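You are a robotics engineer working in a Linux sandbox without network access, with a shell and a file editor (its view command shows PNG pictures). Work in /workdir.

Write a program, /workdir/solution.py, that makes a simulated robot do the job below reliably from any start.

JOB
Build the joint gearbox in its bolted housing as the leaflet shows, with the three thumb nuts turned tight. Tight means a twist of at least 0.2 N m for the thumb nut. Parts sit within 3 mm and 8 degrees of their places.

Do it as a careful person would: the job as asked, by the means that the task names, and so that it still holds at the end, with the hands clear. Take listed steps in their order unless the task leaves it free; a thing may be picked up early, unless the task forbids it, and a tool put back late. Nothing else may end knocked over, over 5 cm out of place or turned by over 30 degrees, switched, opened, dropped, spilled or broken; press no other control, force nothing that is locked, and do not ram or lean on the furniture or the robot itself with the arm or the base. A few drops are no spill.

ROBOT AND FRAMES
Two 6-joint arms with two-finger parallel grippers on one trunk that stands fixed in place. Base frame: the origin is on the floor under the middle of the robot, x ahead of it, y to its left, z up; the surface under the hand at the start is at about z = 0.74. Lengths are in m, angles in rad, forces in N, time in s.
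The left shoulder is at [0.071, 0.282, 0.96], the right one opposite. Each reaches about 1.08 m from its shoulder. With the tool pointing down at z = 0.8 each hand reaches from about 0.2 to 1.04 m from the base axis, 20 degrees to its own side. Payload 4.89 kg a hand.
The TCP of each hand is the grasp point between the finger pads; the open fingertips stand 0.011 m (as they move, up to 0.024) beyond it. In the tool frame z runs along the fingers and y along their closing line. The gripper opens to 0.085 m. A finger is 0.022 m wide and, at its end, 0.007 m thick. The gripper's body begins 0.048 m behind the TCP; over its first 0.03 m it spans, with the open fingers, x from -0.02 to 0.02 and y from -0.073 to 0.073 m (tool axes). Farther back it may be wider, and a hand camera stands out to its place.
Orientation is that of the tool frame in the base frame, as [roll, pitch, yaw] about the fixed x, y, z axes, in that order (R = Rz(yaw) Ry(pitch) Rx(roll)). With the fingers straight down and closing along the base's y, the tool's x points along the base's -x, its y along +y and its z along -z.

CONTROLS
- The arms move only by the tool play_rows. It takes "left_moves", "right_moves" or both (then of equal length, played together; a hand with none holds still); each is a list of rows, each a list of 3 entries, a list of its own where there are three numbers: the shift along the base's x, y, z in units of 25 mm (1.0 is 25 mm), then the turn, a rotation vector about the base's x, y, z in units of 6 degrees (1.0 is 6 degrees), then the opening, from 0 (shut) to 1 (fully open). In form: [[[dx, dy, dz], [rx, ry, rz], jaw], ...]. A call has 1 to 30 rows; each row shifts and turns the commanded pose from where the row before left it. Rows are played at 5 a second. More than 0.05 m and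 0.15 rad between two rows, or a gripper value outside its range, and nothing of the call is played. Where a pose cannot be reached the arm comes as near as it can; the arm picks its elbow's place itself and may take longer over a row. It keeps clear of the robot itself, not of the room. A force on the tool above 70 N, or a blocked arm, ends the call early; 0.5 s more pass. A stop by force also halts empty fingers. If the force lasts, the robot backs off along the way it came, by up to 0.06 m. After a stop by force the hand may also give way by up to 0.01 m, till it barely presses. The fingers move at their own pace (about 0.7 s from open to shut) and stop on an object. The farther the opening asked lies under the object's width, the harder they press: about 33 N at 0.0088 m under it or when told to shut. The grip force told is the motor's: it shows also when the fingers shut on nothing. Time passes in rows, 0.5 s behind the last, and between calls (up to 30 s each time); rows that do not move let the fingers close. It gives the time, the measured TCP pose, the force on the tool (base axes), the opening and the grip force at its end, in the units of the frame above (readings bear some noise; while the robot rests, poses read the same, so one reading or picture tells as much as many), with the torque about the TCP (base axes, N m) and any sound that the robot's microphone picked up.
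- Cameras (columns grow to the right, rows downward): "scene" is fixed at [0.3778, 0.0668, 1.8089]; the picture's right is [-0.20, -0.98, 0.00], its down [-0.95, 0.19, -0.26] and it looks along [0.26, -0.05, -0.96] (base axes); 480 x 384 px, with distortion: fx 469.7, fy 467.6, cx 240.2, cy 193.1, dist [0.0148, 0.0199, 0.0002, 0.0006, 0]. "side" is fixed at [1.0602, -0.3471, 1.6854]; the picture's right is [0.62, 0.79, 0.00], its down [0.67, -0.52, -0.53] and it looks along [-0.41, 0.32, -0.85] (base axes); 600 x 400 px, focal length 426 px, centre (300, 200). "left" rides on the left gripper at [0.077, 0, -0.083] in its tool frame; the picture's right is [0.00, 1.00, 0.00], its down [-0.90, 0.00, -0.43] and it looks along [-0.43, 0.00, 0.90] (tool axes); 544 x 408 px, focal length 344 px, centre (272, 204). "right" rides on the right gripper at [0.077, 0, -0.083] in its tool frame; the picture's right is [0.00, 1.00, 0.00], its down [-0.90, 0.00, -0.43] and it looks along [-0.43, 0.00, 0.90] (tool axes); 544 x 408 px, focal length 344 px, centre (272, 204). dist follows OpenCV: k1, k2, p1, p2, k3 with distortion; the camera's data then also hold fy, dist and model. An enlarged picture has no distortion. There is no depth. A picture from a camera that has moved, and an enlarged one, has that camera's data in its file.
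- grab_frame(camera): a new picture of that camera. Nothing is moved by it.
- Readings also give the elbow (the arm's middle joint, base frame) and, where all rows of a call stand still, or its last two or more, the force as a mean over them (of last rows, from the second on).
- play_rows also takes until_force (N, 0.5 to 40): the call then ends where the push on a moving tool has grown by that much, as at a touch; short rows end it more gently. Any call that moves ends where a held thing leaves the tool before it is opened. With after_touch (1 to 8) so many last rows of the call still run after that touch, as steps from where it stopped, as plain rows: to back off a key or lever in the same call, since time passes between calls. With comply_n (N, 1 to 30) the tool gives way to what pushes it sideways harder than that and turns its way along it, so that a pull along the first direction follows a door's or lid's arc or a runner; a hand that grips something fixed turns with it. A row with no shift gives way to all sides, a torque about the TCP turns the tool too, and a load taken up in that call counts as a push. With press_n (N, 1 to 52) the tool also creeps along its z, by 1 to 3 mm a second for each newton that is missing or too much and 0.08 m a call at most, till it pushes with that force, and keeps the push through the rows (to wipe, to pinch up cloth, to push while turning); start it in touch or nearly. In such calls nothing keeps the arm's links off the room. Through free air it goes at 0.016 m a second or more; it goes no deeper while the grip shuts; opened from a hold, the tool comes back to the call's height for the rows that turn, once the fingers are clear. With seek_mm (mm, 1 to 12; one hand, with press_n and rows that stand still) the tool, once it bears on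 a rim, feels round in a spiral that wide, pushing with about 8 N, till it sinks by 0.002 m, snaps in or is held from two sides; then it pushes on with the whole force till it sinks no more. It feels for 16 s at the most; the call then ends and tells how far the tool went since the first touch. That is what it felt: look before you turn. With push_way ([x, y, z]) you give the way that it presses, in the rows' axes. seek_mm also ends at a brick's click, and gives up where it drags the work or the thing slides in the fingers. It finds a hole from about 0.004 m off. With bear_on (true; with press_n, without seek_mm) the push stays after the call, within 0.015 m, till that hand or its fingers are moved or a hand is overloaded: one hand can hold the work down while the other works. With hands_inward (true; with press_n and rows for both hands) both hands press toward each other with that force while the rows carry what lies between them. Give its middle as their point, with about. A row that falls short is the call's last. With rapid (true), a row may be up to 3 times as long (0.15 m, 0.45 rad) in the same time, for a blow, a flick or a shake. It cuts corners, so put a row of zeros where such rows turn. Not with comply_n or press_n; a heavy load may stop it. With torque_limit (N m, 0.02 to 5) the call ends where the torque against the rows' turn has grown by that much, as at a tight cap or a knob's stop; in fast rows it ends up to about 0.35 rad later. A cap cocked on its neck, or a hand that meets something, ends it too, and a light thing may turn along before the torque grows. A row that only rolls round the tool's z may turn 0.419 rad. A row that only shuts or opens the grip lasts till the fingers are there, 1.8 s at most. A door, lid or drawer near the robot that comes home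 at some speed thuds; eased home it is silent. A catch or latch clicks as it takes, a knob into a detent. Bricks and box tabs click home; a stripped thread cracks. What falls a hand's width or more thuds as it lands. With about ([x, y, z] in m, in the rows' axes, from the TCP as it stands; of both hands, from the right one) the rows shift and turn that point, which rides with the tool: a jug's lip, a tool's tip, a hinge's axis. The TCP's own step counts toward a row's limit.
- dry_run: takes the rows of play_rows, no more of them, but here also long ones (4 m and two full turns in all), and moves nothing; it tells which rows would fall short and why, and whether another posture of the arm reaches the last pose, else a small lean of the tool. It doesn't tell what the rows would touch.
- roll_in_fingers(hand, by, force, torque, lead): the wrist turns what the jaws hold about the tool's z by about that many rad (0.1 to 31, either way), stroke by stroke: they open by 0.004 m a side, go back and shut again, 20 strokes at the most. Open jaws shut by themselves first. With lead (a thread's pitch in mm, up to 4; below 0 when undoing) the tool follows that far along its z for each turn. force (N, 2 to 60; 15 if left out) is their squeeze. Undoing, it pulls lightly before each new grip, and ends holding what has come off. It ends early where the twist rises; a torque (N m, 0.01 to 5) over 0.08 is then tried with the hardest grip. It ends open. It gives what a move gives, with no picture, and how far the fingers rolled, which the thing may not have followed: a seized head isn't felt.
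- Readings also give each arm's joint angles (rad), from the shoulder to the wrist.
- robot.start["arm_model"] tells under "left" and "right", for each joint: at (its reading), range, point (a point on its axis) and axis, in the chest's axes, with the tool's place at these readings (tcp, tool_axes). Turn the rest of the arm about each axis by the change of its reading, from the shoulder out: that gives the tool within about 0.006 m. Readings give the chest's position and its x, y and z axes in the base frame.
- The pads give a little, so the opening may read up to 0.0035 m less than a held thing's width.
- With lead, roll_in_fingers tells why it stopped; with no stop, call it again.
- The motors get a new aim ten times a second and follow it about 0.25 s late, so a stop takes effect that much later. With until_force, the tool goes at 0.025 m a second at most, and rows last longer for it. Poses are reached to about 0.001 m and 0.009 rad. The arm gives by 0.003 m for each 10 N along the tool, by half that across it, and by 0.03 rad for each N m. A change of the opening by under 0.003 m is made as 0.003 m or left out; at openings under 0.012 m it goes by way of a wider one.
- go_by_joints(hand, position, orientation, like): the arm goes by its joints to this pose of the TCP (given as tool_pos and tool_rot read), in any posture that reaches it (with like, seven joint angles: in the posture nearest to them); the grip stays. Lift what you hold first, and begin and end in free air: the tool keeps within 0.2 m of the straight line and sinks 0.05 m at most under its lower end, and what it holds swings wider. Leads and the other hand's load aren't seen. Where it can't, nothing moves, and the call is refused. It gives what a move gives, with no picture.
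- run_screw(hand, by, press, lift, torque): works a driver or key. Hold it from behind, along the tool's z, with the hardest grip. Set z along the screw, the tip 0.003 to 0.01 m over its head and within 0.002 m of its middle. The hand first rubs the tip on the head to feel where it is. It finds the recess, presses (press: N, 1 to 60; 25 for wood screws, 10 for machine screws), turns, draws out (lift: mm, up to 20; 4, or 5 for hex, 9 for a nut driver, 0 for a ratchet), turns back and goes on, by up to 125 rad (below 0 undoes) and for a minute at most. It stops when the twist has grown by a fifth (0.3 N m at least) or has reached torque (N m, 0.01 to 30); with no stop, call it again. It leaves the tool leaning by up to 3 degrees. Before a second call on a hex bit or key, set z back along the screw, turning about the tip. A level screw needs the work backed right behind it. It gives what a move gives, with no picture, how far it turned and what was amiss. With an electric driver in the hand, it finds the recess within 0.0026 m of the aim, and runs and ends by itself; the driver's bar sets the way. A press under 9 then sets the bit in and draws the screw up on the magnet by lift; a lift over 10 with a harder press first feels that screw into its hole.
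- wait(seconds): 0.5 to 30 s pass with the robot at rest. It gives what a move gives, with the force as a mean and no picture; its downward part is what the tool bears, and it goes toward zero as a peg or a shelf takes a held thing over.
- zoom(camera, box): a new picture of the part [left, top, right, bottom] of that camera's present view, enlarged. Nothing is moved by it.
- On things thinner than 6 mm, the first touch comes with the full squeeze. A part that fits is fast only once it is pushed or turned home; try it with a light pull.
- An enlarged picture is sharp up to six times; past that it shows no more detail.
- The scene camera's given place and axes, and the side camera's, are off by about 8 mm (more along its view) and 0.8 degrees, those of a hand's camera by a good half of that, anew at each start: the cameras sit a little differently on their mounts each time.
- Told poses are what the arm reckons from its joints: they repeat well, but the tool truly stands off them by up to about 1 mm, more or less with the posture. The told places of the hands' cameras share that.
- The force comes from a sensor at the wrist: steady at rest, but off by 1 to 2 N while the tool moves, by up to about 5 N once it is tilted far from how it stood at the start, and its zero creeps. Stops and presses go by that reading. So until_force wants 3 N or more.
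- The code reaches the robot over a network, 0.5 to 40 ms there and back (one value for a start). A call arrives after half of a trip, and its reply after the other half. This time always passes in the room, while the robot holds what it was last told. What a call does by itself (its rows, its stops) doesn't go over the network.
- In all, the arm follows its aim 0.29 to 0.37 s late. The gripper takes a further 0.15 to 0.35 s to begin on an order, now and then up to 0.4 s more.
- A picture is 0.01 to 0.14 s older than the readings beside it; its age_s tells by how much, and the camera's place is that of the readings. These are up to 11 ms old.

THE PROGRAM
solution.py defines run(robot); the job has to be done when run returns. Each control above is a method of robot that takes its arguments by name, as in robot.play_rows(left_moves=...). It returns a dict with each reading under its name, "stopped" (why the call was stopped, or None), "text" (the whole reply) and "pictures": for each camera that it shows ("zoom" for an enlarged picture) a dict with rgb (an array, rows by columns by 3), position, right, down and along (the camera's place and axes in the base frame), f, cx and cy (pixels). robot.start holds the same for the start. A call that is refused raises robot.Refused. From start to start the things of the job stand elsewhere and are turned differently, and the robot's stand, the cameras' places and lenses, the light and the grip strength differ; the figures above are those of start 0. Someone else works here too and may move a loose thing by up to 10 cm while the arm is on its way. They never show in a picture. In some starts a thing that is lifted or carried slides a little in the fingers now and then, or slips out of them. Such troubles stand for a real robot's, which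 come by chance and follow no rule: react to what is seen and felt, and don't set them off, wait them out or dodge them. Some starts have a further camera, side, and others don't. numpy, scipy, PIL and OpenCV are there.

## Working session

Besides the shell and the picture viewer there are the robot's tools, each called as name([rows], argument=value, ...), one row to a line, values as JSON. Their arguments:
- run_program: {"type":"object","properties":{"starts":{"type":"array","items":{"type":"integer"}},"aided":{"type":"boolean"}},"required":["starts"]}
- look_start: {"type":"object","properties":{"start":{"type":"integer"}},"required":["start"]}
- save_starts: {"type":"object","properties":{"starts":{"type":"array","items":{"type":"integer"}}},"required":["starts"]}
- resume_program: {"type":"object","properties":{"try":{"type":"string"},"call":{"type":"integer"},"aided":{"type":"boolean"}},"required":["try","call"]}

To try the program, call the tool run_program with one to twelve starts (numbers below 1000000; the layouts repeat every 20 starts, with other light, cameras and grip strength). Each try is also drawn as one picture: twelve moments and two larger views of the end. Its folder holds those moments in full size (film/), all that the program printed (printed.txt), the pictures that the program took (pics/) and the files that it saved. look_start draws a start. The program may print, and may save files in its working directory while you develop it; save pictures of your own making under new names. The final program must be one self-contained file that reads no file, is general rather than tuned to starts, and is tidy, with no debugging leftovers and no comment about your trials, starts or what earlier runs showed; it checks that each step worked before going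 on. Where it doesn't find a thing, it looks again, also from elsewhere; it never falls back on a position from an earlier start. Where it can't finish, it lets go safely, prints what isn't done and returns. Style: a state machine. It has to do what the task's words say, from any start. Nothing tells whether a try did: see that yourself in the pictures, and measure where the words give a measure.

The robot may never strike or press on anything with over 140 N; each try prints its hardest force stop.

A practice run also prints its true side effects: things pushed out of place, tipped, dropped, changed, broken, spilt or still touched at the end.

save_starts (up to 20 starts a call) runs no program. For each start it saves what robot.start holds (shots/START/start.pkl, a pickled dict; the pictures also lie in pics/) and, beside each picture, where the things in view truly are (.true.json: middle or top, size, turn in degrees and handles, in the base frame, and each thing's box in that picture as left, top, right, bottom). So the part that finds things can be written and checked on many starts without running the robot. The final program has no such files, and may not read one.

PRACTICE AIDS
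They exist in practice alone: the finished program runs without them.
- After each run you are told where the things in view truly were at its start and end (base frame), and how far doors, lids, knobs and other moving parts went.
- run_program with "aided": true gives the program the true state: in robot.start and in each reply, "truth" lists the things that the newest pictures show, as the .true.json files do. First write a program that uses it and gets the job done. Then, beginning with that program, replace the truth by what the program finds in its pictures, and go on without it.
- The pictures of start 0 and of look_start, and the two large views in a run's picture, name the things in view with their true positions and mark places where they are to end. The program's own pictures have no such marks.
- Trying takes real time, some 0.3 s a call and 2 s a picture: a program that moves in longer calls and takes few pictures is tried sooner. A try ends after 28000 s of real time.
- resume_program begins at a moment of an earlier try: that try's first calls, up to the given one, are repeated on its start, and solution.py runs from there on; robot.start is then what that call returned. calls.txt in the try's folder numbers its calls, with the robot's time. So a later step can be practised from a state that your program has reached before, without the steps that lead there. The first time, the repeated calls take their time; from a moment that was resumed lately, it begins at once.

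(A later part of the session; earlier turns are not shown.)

run_program(starts=[31,32,33,34])

```text
start 31: the program ran to its end; ended at 1526 s after 658 calls; force stops 0; side effects: none; picture: runs/022_start31/film.png
truly, at the start (base frame, m): ring pin middle [0.454, 0.339, 0.76], turned 124.0 degrees; ring pin middle [0.419, 0.282, 0.76], turned 94.0 degrees; ring pin middle [0.538, 0.107, 0.76], turned 30.0 degrees; ring pin middle [0.7, 0.231, 0.76], turned 38.0 degrees; ring pin middle [0.677, -0.021, 0.76], turned -139.0 degrees; ring pin middle [0.651, 0.191, 0.76], turned 165.0 degrees; ring pin middle [0.454, 0.285, 0.76], turned -46.0 degrees; ring pin middle [0.323, 0.223, 0.76], turned 58.0 degrees; ring pin middle [0.428, -0.061, 0.76], turned -152.0 degrees; cam middle [0.552, 0.35, 0.75], turned 156.0 degrees; lobed disc middle [0.43, 0.118, 0.749], turned 93.0 degrees; output flange middle [0.503, -0.471, 0.764], turned 33.0 degrees; gearbox cover middle [0.574, -0.17, 0.749], turned 82.0 degrees; spacer middle [0.532, -0.38, 0.754], turned -143.0 degrees; spacer middle [0.388, 0.02, 0.754], turned -129.0 degrees; spacer middle [0.452, -0.104, 0.754], turned 62.0 degrees
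truly, at the end (base frame, m): ring pin middle [0.534, 0.045, 0.78], turned 134.0 degrees; ring pin middle [0.566, 0.045, 0.78], turned 74.0 degrees; ring pin middle [0.55, -0.048, 0.78], turned 57.0 degrees; ring pin middle [0.581, -0.037, 0.78], turned 68.0 degrees; ring pin middle [0.503, -0.008, 0.78], turned 171.0 degrees; ring pin middle [0.597, -0.008, 0.78], turned 135.0 degrees; ring pin middle [0.592, 0.024, 0.78], turned -65.0 degrees; ring pin middle [0.508, 0.024, 0.78], turned 42.0 degrees; ring pin middle [0.519, -0.037, 0.78], turned -142.0 degrees; cam middle [0.55, -0.003, 0.782], turned -90.0 degrees; lobed disc middle [0.55, -0.002, 0.781], turned 45.0 degrees; output flange middle [0.488, -0.168, 0.766], turned -151.0 degrees; gearbox cover middle [0.444, -0.31, 0.749], turned 60.0 degrees; spacer middle [0.532, -0.38, 0.754], turned -143.0 degrees; spacer middle [0.388, 0.02, 0.754], turned -129.0 degrees; spacer middle [0.41, -0.081, 0.754], turned 31.0 degrees
Trouble in carry: PRACTICE DROP
Trouble in carry: PRACTICE DROP
Trouble in set_aside: there is no free spot for the thumb nut
Trouble in set_aside: there is no free spot for the thumb nut
The output flange lies where the fingers cannot get at it.
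Not fitted: 1 x output flange, 3 x spacer, 1 x gearbox cover, 3 x thumb nut

start 32: the program ran to its end; ended at 938 s after 498 calls; force stops 0; side effects: none; picture: runs/022_start32/film.png
truly, at the start (base frame, m): ring pin middle [0.705, 0.16, 0.76], turned 1.0 degrees; ring pin middle [0.605, 0.233, 0.76], turned 102.0 degrees; ring pin middle [0.541, 0.102, 0.76], turned -134.0 degrees; ring pin middle [0.831, 0.134, 0.76], turned 125.0 degrees; ring pin middle [0.618, 0.3, 0.76], turned 105.0 degrees; ring pin middle [0.799, 0.145, 0.76], turned 85.0 degrees; ring pin middle [0.598, 0.121, 0.76], turned 0.0 degrees; ring pin middle [0.83, 0.244, 0.76], turned -114.0 degrees; ring pin middle [0.532, 0.231, 0.76], turned -55.0 degrees; cam middle [0.838, -0.056, 0.75], turned -107.0 degrees; lobed disc middle [0.535, 0.365, 0.749], turned -171.0 degrees; output flange middle [0.566, -0.006, 0.764], turned 46.0 degrees; gearbox cover middle [0.729, -0.106, 0.749], turned -9.0 degrees; spacer middle [0.662, -0.313, 0.754], turned 141.0 degrees; spacer middle [0.48, -0.142, 0.754], turned -3.0 degrees; spacer middle [0.609, -0.172, 0.754], turned -160.0 degrees
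truly, at the end (base frame, m): ring pin middle [0.747, 0.042, 0.78], turned 19.0 degrees; ring pin middle [0.684, 0.095, 0.78], turned 132.0 degrees; ring pin middle [0.669, 0.013, 0.78], turned -134.0 degrees; ring pin middle [0.7, 0.002, 0.78], turned 170.0 degrees; ring pin middle [0.717, 0.095, 0.78], turned 85.0 degrees; ring pin middle [0.731, 0.013, 0.78], turned 105.0 degrees; ring pin middle [0.653, 0.042, 0.78], turned -72.0 degrees; ring pin middle [0.742, 0.074, 0.78], turned 137.0 degrees; ring pin middle [0.659, 0.074, 0.78], turned -65.0 degrees; cam middle [0.7, 0.047, 0.782], turned -90.0 degrees; lobed disc middle [0.7, 0.047, 0.781], turned 90.0 degrees; output flange middle [0.567, 0.225, 0.766], turned 112.0 degrees; gearbox cover middle [0.729, -0.106, 0.749], turned -9.0 degrees; spacer middle [0.662, -0.313, 0.754], turned 141.0 degrees; spacer middle [0.48, -0.142, 0.754], turned -3.0 degrees; spacer middle [0.609, -0.172, 0.754], turned -160.0 degrees
Trouble in carry: stopped in row 5 (left hand): the held thing left the tool; the commanded pose is now the measured one
Trouble in carry: PRACTICE DROP
Trouble in set_aside: stopped in row 2 (left hand): the held thing left the tool; the commanded pose is now the measured one
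Trouble in carry: PRACTICE DROP
The output flange lies where the fingers cannot get at it.
Not fitted: 1 x output flange, 3 x spacer, 1 x gearbox cover, 3 x thumb nut

start 33: the program ran to its end; ended at 1647 s after 693 calls; force stops 0; side effects: none; picture: runs/022_start33/film.png
truly, at the start (base frame, m): ring pin middle [0.481, 0.212, 0.76], turned 29.0 degrees; ring pin middle [0.602, 0.411, 0.76], turned 100.0 degrees; ring pin middle [0.442, 0.416, 0.76], turned -28.0 degrees; ring pin middle [0.701, 0.443, 0.76], turned -68.0 degrees; ring pin middle [0.629, 0.271, 0.76], turned 156.0 degrees; ring pin middle [0.489, 0.046, 0.76], turned -25.0 degrees; ring pin middle [0.7, 0.249, 0.76], turned -57.0 degrees; ring pin middle [0.811, 0.273, 0.76], turned -28.0 degrees; ring pin middle [0.85, 0.431, 0.76], turned 159.0 degrees; cam middle [0.48, 0.152, 0.75], turned -81.0 degrees; lobed disc middle [0.593, 0.523, 0.749], turned 121.0 degrees; output flange middle [0.778, 0.173, 0.764], turned 133.0 degrees; gearbox cover middle [0.719, -0.088, 0.749], turned 70.0 degrees; spacer middle [0.616, -0.259, 0.754], turned 134.0 degrees; spacer middle [0.918, -0.155, 0.754], turned -77.0 degrees; spacer middle [0.505, -0.066, 0.754], turned -170.0 degrees
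truly, at the end (base frame, m): ring pin middle [0.619, 0.113, 0.78], turned 19.0 degrees; ring pin middle [0.634, 0.195, 0.78], turned 99.0 degrees; ring pin middle [0.608, 0.174, 0.78], turned -58.0 degrees; ring pin middle [0.692, 0.174, 0.78], turned -87.0 degrees; ring pin middle [0.666, 0.195, 0.78], turned 136.0 degrees; ring pin middle [0.65, 0.102, 0.78], turned -14.0 degrees; ring pin middle [0.603, 0.142, 0.78], turned -165.0 degrees; ring pin middle [0.697, 0.142, 0.78], turned -68.0 degrees; ring pin middle [0.681, 0.114, 0.78], turned 169.0 degrees; cam middle [0.65, 0.147, 0.782], turned -91.0 degrees; lobed disc middle [0.65, 0.147, 0.781], turned 0.0 degrees; output flange middle [0.65, 0.15, 0.798], turned 135.0 degrees; gearbox cover middle [0.64, 0.144, 0.809], turned 30.0 degrees; spacer middle [0.71, 0.116, 0.786], turned 105.0 degrees; spacer middle [0.651, 0.219, 0.786], turned 73.0 degrees; spacer middle [0.59, 0.115, 0.786], turned -23.0 degrees
Trouble in carry: PRACTICE DROP
Trouble in carry: PRACTICE DROP
Trouble in carry: PRACTICE DROP
Trouble in carry: PRACTICE DROP
Trouble in pick: the thumb nut is not where it was
The gearbox is built, and its thumb nuts are tight.

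start 34: the program ran to its end; ended at 1174 s after 480 calls; force stops 0; side effects: none; picture: runs/022_start34/film.png
truly, at the start (base frame, m): ring pin middle [0.558, 0.504, 0.76], turned 34.0 degrees; ring pin middle [0.74, 0.214, 0.76], turned -56.0 degrees; ring pin middle [0.749, 0.427, 0.76], turned 36.0 degrees; ring pin middle [0.771, 0.364, 0.76], turned -39.0 degrees; ring pin middle [0.523, 0.227, 0.76], turned 173.0 degrees; ring pin middle [0.647, -0.002, 0.76], turned 39.0 degrees; ring pin middle [0.558, 0.28, 0.76], turned 118.0 degrees; ring pin middle [0.75, 0.153, 0.76], turned 64.0 degrees; ring pin middle [0.522, 0.289, 0.76], turned -15.0 degrees; cam middle [0.507, 0.177, 0.75], turned -63.0 degrees; lobed disc middle [0.531, 0.377, 0.749], turned 50.0 degrees; output flange middle [0.501, 0.085, 0.764], turned 46.0 degrees; gearbox cover middle [0.671, -0.146, 0.748], turned 99.0 degrees; spacer middle [0.78, -0.041, 0.754], turned 92.0 degrees; spacer middle [0.563, -0.079, 0.754], turned 82.0 degrees; spacer middle [0.56, -0.203, 0.754], turned -121.0 degrees
truly, at the end (base frame, m): ring pin middle [0.667, 0.145, 0.78], turned -6.0 degrees; ring pin middle [0.65, 0.052, 0.78], turned -67.0 degrees; ring pin middle [0.697, 0.091, 0.78], turned -14.0 degrees; ring pin middle [0.619, 0.063, 0.78], turned -70.0 degrees; ring pin middle [0.634, 0.145, 0.78], turned -157.0 degrees; ring pin middle [0.603, 0.092, 0.78], turned 39.0 degrees; ring pin middle [0.692, 0.124, 0.78], turned 108.0 degrees; ring pin middle [0.681, 0.063, 0.78], turned 94.0 degrees; ring pin middle [0.609, 0.124, 0.78], turned -35.0 degrees; cam middle [0.65, 0.097, 0.782], turned -91.0 degrees; lobed disc middle [0.65, 0.097, 0.781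], turned -44.0 degrees; output flange middle [0.65, 0.1, 0.798], turned 45.0 degrees; gearbox cover middle [0.661, 0.094, 0.809], turned 150.0 degrees; spacer middle [0.651, 0.169, 0.786], turned 161.0 degrees; spacer middle [0.59, 0.065, 0.786], turned 141.0 degrees; spacer middle [0.709, 0.065, 0.786], turned -161.0 degrees
Trouble in carry: PRACTICE DROP
The gearbox is built, and its thumb nuts are tight.
```

```bash
cd /workdir && ls && wc -l src/* && cat dev/lg.sh && sh dev/lg.sh 022_start31 | tail -80
```

```text
data
dev
pics
runs
shots
solution.py
src
start0
  114 src/10_geometry.py
   47 src/15_hand.py
  143 src/20_shapes.py
  211 src/30_vision.py
  152 src/40_arm.py
   76 src/50_housing.py
  150 src/60_parts.py
  131 src/70_chart.py
  195 src/75_hunt.py
  201 src/80_plan.py
  522 src/90_job.py
 1942 total
# lg.sh run : the recovery lines of a log
awk '/^TROUBLE/{p=1} /^merit/{p=0} p||/^SEEK|^survey/' /workdir/runs/$1/log.txt | grep -v "^guess\|^fit\|^sight\|^down\|^grip\|^SEEK\|^survey\|${2:-^zzz}" | sed 's/np.float64//g; s/array//g; s/\([0-9]\.[0-9][0-9]\)[0-9]*/\1/g; s/  */ /g; s/([[][^]]*])//g; s/ring //; s/stopped in row//; s/; the commanded.*//' | cut -c1-110
TROUBLE 359.5 carry PRACTICE DROP
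search cam [0.55 0.02 0.74] 5
examine [545.36 107.47 750.85] 0.04 0.94
TROUBLE 469.3 carry PRACTICE DROP
search output flange [0.55 0. 0.74] 5
examine [ 467.37 -142.14 791.88] 125.36 0.14
search output flange [ 0.55 -0. 0.74] 5
examine [ 481.16 -158.56 774.71] 37.98 0.19
search output flange [ 0.72 -0. 0.74] 5
search output flange [ 0.38 -0. 0.74] 5
search output flange [0.55 0.2 0.74] 5
search output flange [ 0.55 -0.2 0.74] 5
examine [ 488.87 -168.34 767.85] 125.86 0.64
fetch []
make room gearbox cover [ 575.82 -157.72 740.84]
fetch [('right', True, (18.83), (0.05), (0.00), )]
aside [ 450.82 -300.22 740.84] 0.0
search output flange [ 0.49 -0.17 0.74] 5
examine [ 488.78 -168.26 767.87] 125.89 0.63
fetch []
make room thumb nut [ 416.82 -172.72 740.84]
fetch [('right', True, (18.92), (0.02), (0.00), )]
TROUBLE 921.3 set_aside there is no free spot for the thumb nut
search thumb nut [ 0.42 -0.17 0.74] 5
examine [ 417.02 -172.59 748.36] 0.05 0.88
search output flange [ 0.49 -0.17 0.74] 5
examine [ 488.84 -168.25 767.85] 126.15 0.67
fetch []
make room thumb nut [ 417.03 -172.59 740.86]
fetch [('right', True, (18.98), (0.02), (0.00), )]
TROUBLE 1062.1 set_aside there is no free spot for the thumb nut
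search thumb nut [ 0.42 -0.17 0.74] 5
examine [ 416.92 -171.98 748.43] 0.36 0.87
search output flange [ 0.49 -0.17 0.74] 5
examine [ 488.9 -168.21 767.86] 125.99 0.63
fetch []
make room thumb nut [ 416.92 -171.94 740.93]
fetch [('right', True, (18.88), (0.02), (0.00), )]
aside [ 590.82 -180.22 740.84] 0.0
search output flange [ 0.49 -0.17 0.74] 5
examine [ 488.71 -168.18 767.86] 125.97 0.59
examine [ 479.04 -173.54 775.54] 143.55 0.16
examine [ 529.25 -168.33 775.54] 84.93 0.14
search output flange [ 0.55 -0.2 0.74] 5
examine [ 488.8 -168.24 767.88] 125.9 0.62
fetch []
make room spacer [ 454.32 -102.22 740.84]
fetch [('right', True, (17.44), (0.01), (0.00), )]
aside [410.82 -80.22 740.84] 0.0
search output flange [ 0.49 -0.17 0.74] 5
examine [ 488.76 -168.13 767.66] 126.19 0.64
fetch []
```

```bash
cd /workdir && cat src/10_geometry.py src/15_hand.py src/20_shapes.py
```

```text
"""Builds the joint gearbox: ring pins, cam, lobed disc, output flange, spacers, cover and thumb nuts.

Lengths are in m, angles in rad and poses are 4 x 4 matrices, unless a name or a comment says mm.
"""
import math
from functools import cached_property, lru_cache

import cv2
import numpy as np
from scipy import ndimage
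from scipy.spatial.transform import Rotation

MM = 0.001
DEG = math.pi / 180
UP = np.array([0.0, 0.0, 1.0])


class Trouble(Exception):
    """A step cannot be finished."""


# ---------------------------------------------------------------- geometry

def rotation(vector):
    return Rotation.from_rotvec(np.array(vector, float)).as_matrix()


def frame(position=(0, 0, 0), axes=None):
    pose = np.eye(4)
    pose[:3, 3] = position
    if axes is not None:
        pose[:3, :3] = axes
    return pose


def upright(position, yaw=0.0):
    return frame(position, rotation(UP * yaw))


def apply(pose, points):
    return np.asarray(points) @ pose[:3, :3].T + pose[:3, 3]


def inverse(pose):
    return frame(-pose[:3, :3].T @ pose[:3, 3], pose[:3, :3].T)


def shifted(pose, shift):
    return frame(pose[:3, 3] + shift, pose[:3, :3])


def nudged(pose, step):
    """The pose shifted by step[:3] and turned about its own origin by step[3:]."""
    return frame(pose[:3, 3] + step[:3], rotation(step[3:]) @ pose[:3, :3])


def swung(pose, point, turn):
    """The pose turned about a point."""
    return frame(point + rotation(turn) @ (pose[:3, 3] - point), rotation(turn) @ pose[:3, :3])


def difference(a, b):
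    """The step that nudges b to a."""
    return np.r_[a[:3, 3] - b[:3, 3], Rotation.from_matrix(a[:3, :3] @ b[:3, :3].T).as_rotvec()]


def yaw_of(pose):
    return math.atan2(pose[1, 0] - pose[0, 1], pose[0, 0] + pose[1, 1])


def lean_of(pose):
    return math.acos(np.clip(pose[2, 2], -1, 1))


def wrap(angle, period=2 * math.pi):
    return (angle + period / 2) % period - period / 2


def polar(radius, angle, z=0.0):
    return np.array([radius * math.cos(angle), radius * math.sin(angle), z])


def unit(vectors):
    return vectors / np.maximum(np.linalg.norm(vectors, axis=-1, keepdims=True), 1e-12)


def apart(a, b):
    """Distance seen from above."""
    return math.hypot(a[0] - b[0], a[1] - b[1])


def steps(reach, step):
    n = int(round(reach / step))
    return np.arange(-n, n + 1) * step


def turn_in(count):
    return np.arange(count) * 2 * math.pi / count


def grid(xs, ys=(0.0,), zs=(0.0,)):
    return np.stack(np.meshgrid(xs, ys, zs, indexing="ij"), -1).reshape(-1, 3)


def box(pose, half, height):
    """The corners of a square block that stands on the pose's origin."""
    return apply(pose, grid((-half, half), (-half, half), (0, height)))


def hull(pose, radius, low, high):
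    """Points on a cylinder about the pose's z."""
    return apply(pose, [polar(radius, a, z) for a in turn_in(12) for z in (low, high)])


# ---------------------------------------------------------------- the hand

FULL_WIDTH = 0.085
CAMERA_LEAN = 25.52 * DEG
MOUNT = frame((0.07675, 0, -0.0831), rotation((0, -CAMERA_LEAN, 0)) @ rotation(UP * math.pi / 2))


def tool_axes(yaw, tilt=0.0):
    """Fingers down. At yaw 0 the camera is on the robot's side; a tilt swings the fingers toward the camera."""
    return rotation(UP * yaw) @ np.diag([-1.0, 1.0, -1.0]) @ rotation((0, tilt, 0))


def tip_reach(width):
    """How far the fingertips stand beyond the TCP."""
    return math.sqrt(0.0572 ** 2 - (width / 2 - 0.0052) ** 2) - 0.0328


def finger_boxes(width):
    """Pads, their backs and the links behind them, as low and high corners in the tool's frame."""
    tip, gap, boxes = tip_reach(width), width / 2, []
    for x, y0, y1, z0, z1 in ((11, 0, 7, 38, 0), (8, 7, 13.5, 42, 6), (15, 1, 29, 62, 41), (20, 3, 45, 85, 62)):
        low, high = np.array([-x * MM, gap + y0 * MM, tip - z0 * MM]), np.array([x * MM, gap + y1 * MM, tip - z1 * MM])
        boxes += [(low, high), (np.array([low[0], -high[1], low[2]]), np.array([high[0], -low[1], high[2]]))]
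    return boxes


@lru_cache(maxsize=64)
def hand_balls(width):
    """Rows of place and radius that cover the hand, in the tool's frame."""
    balls = []
    for (low, high), step in zip(finger_boxes(width), np.repeat([4, 4, 8, 10], 2) * MM):
        counts = np.ceil((high - low) / (step, step, 13 * MM)).astype(int) + 1
        balls += [(*point, 0) for point in grid(*map(np.linspace, low, high, counts))]
    body = [(0, y, z, 21) for y in (-50, -25, 0, 25, 50) for z in (-65, -85)]
    body += [(0, 0, z, 43) for z in range(-110, -241, -26)] + [(0, 0, -250, 62)]
    body += [(-38, y, z, 18) for y in (-8, 8) for z in (-98, -114)] + [(85, 0, -100, 24), (58, 0, -112, 14)]
    return np.vstack([balls, np.array(body) * MM])


def placed(pose, balls):
    return np.c_[apply(pose, balls[:, :3]), balls[:, 3]]


def lowest(balls):
    return float((balls[:, 2] - balls[:, 3]).min())


# ---------------------------------------------------------------- shapes of the things (mm)

def circle(radius, z, centre=(0, 0), span=(0, 360), count=None):
    """An edge as rows of point and tangent."""
    count = count or int(np.clip(radius * (span[1] - span[0]) / 60, 16, 80))
    a = np.linspace(span[0], span[1], count, endpoint=False) * DEG
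    c, s, zero = np.cos(a), np.sin(a), np.zeros(count)
    return np.c_[centre[0] + radius * c, centre[1] + radius * s, zero + z, -s, c, zero]


def circles(number, pitch, radius, z, first=0.0, count=None):
    return np.vstack([circle(radius, z, polar(pitch, (first + 360 * k / number) * DEG), count=count)
                      for k in range(number)])


def line(a, b, count):
    a, b = np.array(a, float), np.array(b, float)
    return np.c_[a + (np.arange(count)[:, None] + 0.5) / count * (b - a), np.tile(unit(b - a), (count, 1))]


def polygon(corners, z, count):
    return np.vstack([line((*a, z), (*b, z), count) for a, b in zip(corners, corners[1:] + corners[:1])])


def square(half, z, count):
    return polygon([(half, half), (-half, half), (-half, -half), (half, -half)], z, count)


def dee(radius, flat, z, x=0.0):
    """A circle with a flat on its -x side."""
    end, half = 180 - math.acos(flat / radius) / DEG, math.sqrt(radius ** 2 - flat ** 2)
    return np.vstack([circle(radius, z, (x, 0), (-end, end)), line((x - flat, half, z), (x - flat, -half, z), 20)])


def cycloid(z):
    """The outline of the lobed disc: the path of the ring pins, less their radius."""
    t = np.linspace(0, 2 * math.pi, 128, endpoint=False)
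    path = 48 * np.exp(1j * t) - 3 * np.exp(9j * t)
    tangent = 1j * (48 * np.exp(1j * t) - 27 * np.exp(9j * t))
    tangent /= np.abs(tangent)
    edge = path + 6.55j * tangent
    return np.c_[edge.real, edge.imag, 0 * t + z, tangent.real, tangent.imag, 0 * t]


class Shape:
    """The edges of a thing whose origin is the middle of its foot.

    profile: (radius, height) corners of the turned body, which hides edges; rings: round edges about the axis;
    walls: (radius, from, to) of cylinders; marks: the edges that tell how the thing is turned;
    folds: how often they repeat in a turn.
    """
    CELL = 0.2 * MM

    def __init__(self, profile=None, rings=(), walls=(), marks=(), folds=0):
        scale = np.array([MM, MM, MM, 1, 1, 1])
        self.rings = np.vstack([np.zeros((0, 6))] + [circle(r, z) for r, z in rings]) * scale
        self.marks = np.vstack([np.zeros((0, 6))] + list(marks)) * scale
        self.walls = np.array(walls, float).reshape(-1, 3) * MM
        self.folds = folds
        self.span = np.linalg.norm(np.r_[self.rings, self.marks][:, :2], axis=1).max()
        self.solid = None
        if profile:
            cells = np.round(np.array(profile) * MM / self.CELL).astype(np.int32) + 1
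            solid = cv2.fillPoly(np.zeros(cells.max(0)[::-1] + 2, np.uint8), [cells], 1)
            solid[:, 0] = solid[:, 1]
            self.solid = cv2.erode(solid, np.ones((3, 3), np.uint8)) > 0
            self.radius, self.height = np.max(profile, 0) * MM

    def hides(self, points):
        rows = np.clip(np.round(points[..., 2] / self.CELL) + 1, 0, self.solid.shape[0] - 1)
        columns = np.clip(np.round(np.hypot(points[..., 0], points[..., 1]) / self.CELL) + 1,
                          0, self.solid.shape[1] - 1)
        return self.solid[rows.astype(int), columns.astype(int)]

    def edges(self, pose, view, marks=True):
        """Points and tangents of the edges that the view shows of the thing at this pose."""
        eye = apply(inverse(pose), view.eye)
        rows = [self.rings, self.marks] if marks else [self.rings]
        for radius, low, high in self.walls:
            if math.hypot(eye[0], eye[1]) > 1.5 * radius:
                for side in (-1, 1):
                    angle = math.atan2(eye[1], eye[0]) + side * math.acos(radius / math.hypot(eye[0], eye[1]))
                    count = int(np.clip((high - low) / MM, 6, 24))
                    rows.append(line(polar(radius, angle, low), polar(radius, angle, high), count))
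        rows = np.vstack(rows)
        rays = rows[:, None, :3] + unit(eye - rows[:, :3])[:, None] * np.geomspace(0.6 * MM, 0.07, 36)[:, None]
        if self.solid is not None:
            rows = rows[~self.hides(rays).any(1)]
        points, tangents = apply(pose, rows[:, :3]), rows[:, 3:] @ pose[:3, :3].T
        shown = view.shows(points)
        return points[shown], tangents[shown]


STUD_RADIUS, STUD_TOP, DECK, PLATE_HALF, PLATE_TOP = 69 * MM, 75 * MM, 32 * MM, 91 * MM, 12 * MM
RACK_HALF, RACK_TOP, RACK_FLOOR = 55 * MM, 16 * MM, 5 * MM

HOUSING = Shape(
    profile=[(0, 0), (81, 0), (81, 30.5), (0, 30.5)], rings=[(81, 31.4)], folds=1,
    marks=[circles(9, 48, 6.15, 31, count=24), circles(9, 48, 7.1, 32, count=16),
           polygon([(59, 2), (68, 2), (68, 6), (77.5, 0), (68, -6), (68, -2), (59, -2)], 32, 6)])
PLATE = Shape(marks=[square(91, 0, 30), square(91, 12, 30), circle(81, 12)])
RACK = Shape(folds=4, marks=[square(55, 16, 24)] + [circle(7, 16, (x, y), count=16)
                                                    for x in (-35, 0, 35) for y in (-35, 0, 35)])
PIN = Shape(
    profile=[(0, 0), (4.8, 0), (6, 1.2), (6, 38.6), (4.8, 39.8), (0, 39.8)],
    rings=[(4.8, 39.8), (6, 38.6), (6, 1.2), (4.8, 0)], walls=[(6, 2, 38)])
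CAM = Shape(
    profile=[(0, 0), (11.9, 0), (12.5, 0.6), (12.5, 19.4), (11.9, 20), (0, 20)], folds=1,
    rings=[(11.8, 20), (12.5, 19.4), (12.5, 0.6), (11.8, 0)], walls=[(12.5, 1, 19)],
    marks=[dee(7.1, 4.5, 20, -3), dee(6.15, 3.65, 20, -3)])
DISC = Shape(
    profile=[(12.8, 0), (38, 0), (38, 8), (17, 8), (17, 18.6), (13.8, 19), (12.8, 17.9)], folds=8,
    rings=[(17, 18.5), (13.8, 19), (12.8, 17.9)], marks=[cycloid(8.25), circles(8, 25.5, 7, 8.3, 22.5, 20)])
FLANGE = Shape(
    profile=[(0, 18), (33, 18), (33, 23.5), (16, 24), (16, 46.8), (14.8, 48), (0, 48)], folds=8,
    rings=[(14.8, 48), (16, 46.8), (32.8, 23.7), (33, 18)], walls=[(16, 25, 46)],
    marks=[circles(8, 11, 1.45, 48, count=12)])
SPACER = Shape(
    profile=[(4.2, 0), (8.5, 0), (9, 0.5), (9, 27.5), (8.5, 28), (4.2, 28), (3.3, 27.1), (3.3, 0.9)],
    rings=[(9, 27.6), (4.2, 28), (3.3, 27.1), (9, 0.4), (4.2, 0)], walls=[(9, 1, 27)])
COVER = Shape(
    profile=[(16.5, 0), (55.5, 0), (55.5, 5.7), (25, 6), (24.6, 16.8), (17.6, 17), (16.5, 15.8)], folds=3,
    rings=[(24.6, 16.7), (17.6, 17), (16.5, 15.8)],
    marks=[circles(3, 69, 3.45, 5.9, 60, 20)] + [circle(55.9, 5.6, span=(a - 42, a + 42)) for a in (0, 120, 240)]
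    + [circle(10.8, 5.7, polar(69, a * DEG), (a - 70, a + 70), 20) for a in (60, 180, 300)])
NUT = Shape(
    profile=[(4.15, 0), (7.5, 0), (8, 0.5), (8, 5), (13.2, 5), (13.2, 15), (4.15, 15), (3.3, 14), (3.3, 1)],
    rings=[(13.1, 14.8), (4.15, 15), (3.3, 14), (13.2, 5.1), (8.05, 4.9), (8, 0.5), (7.5, 0), (4.15, 0), (3.3, 1)],
    walls=[(13.3, 6, 14), (8, 0.5, 5)])

LEAFLET_HALF, LEAFLET_LENGTH, LEAFLET_SLOPE = 210 * MM, 297 * MM, 60 * DEG


def leaflet_line(y0, up0, y1, up1, count):
    along = np.array([math.cos(LEAFLET_SLOPE), 0, math.sin(LEAFLET_SLOPE)])
    return line(along * up0 + (0, y0, 0), along * up1 + (0, y1, 0), count)


LEAFLET = Shape(folds=1, marks=[leaflet_line(-202, up, 202, up, 40) for up in (0, 8, 92, 176, 260)]
                + [leaflet_line(y, 8, y, 260, 30) for y in (-210, -202, 0, 202, 210)]
                + [leaflet_line(y, 92, y, 260, 20) for y in (-101, 101)])
```

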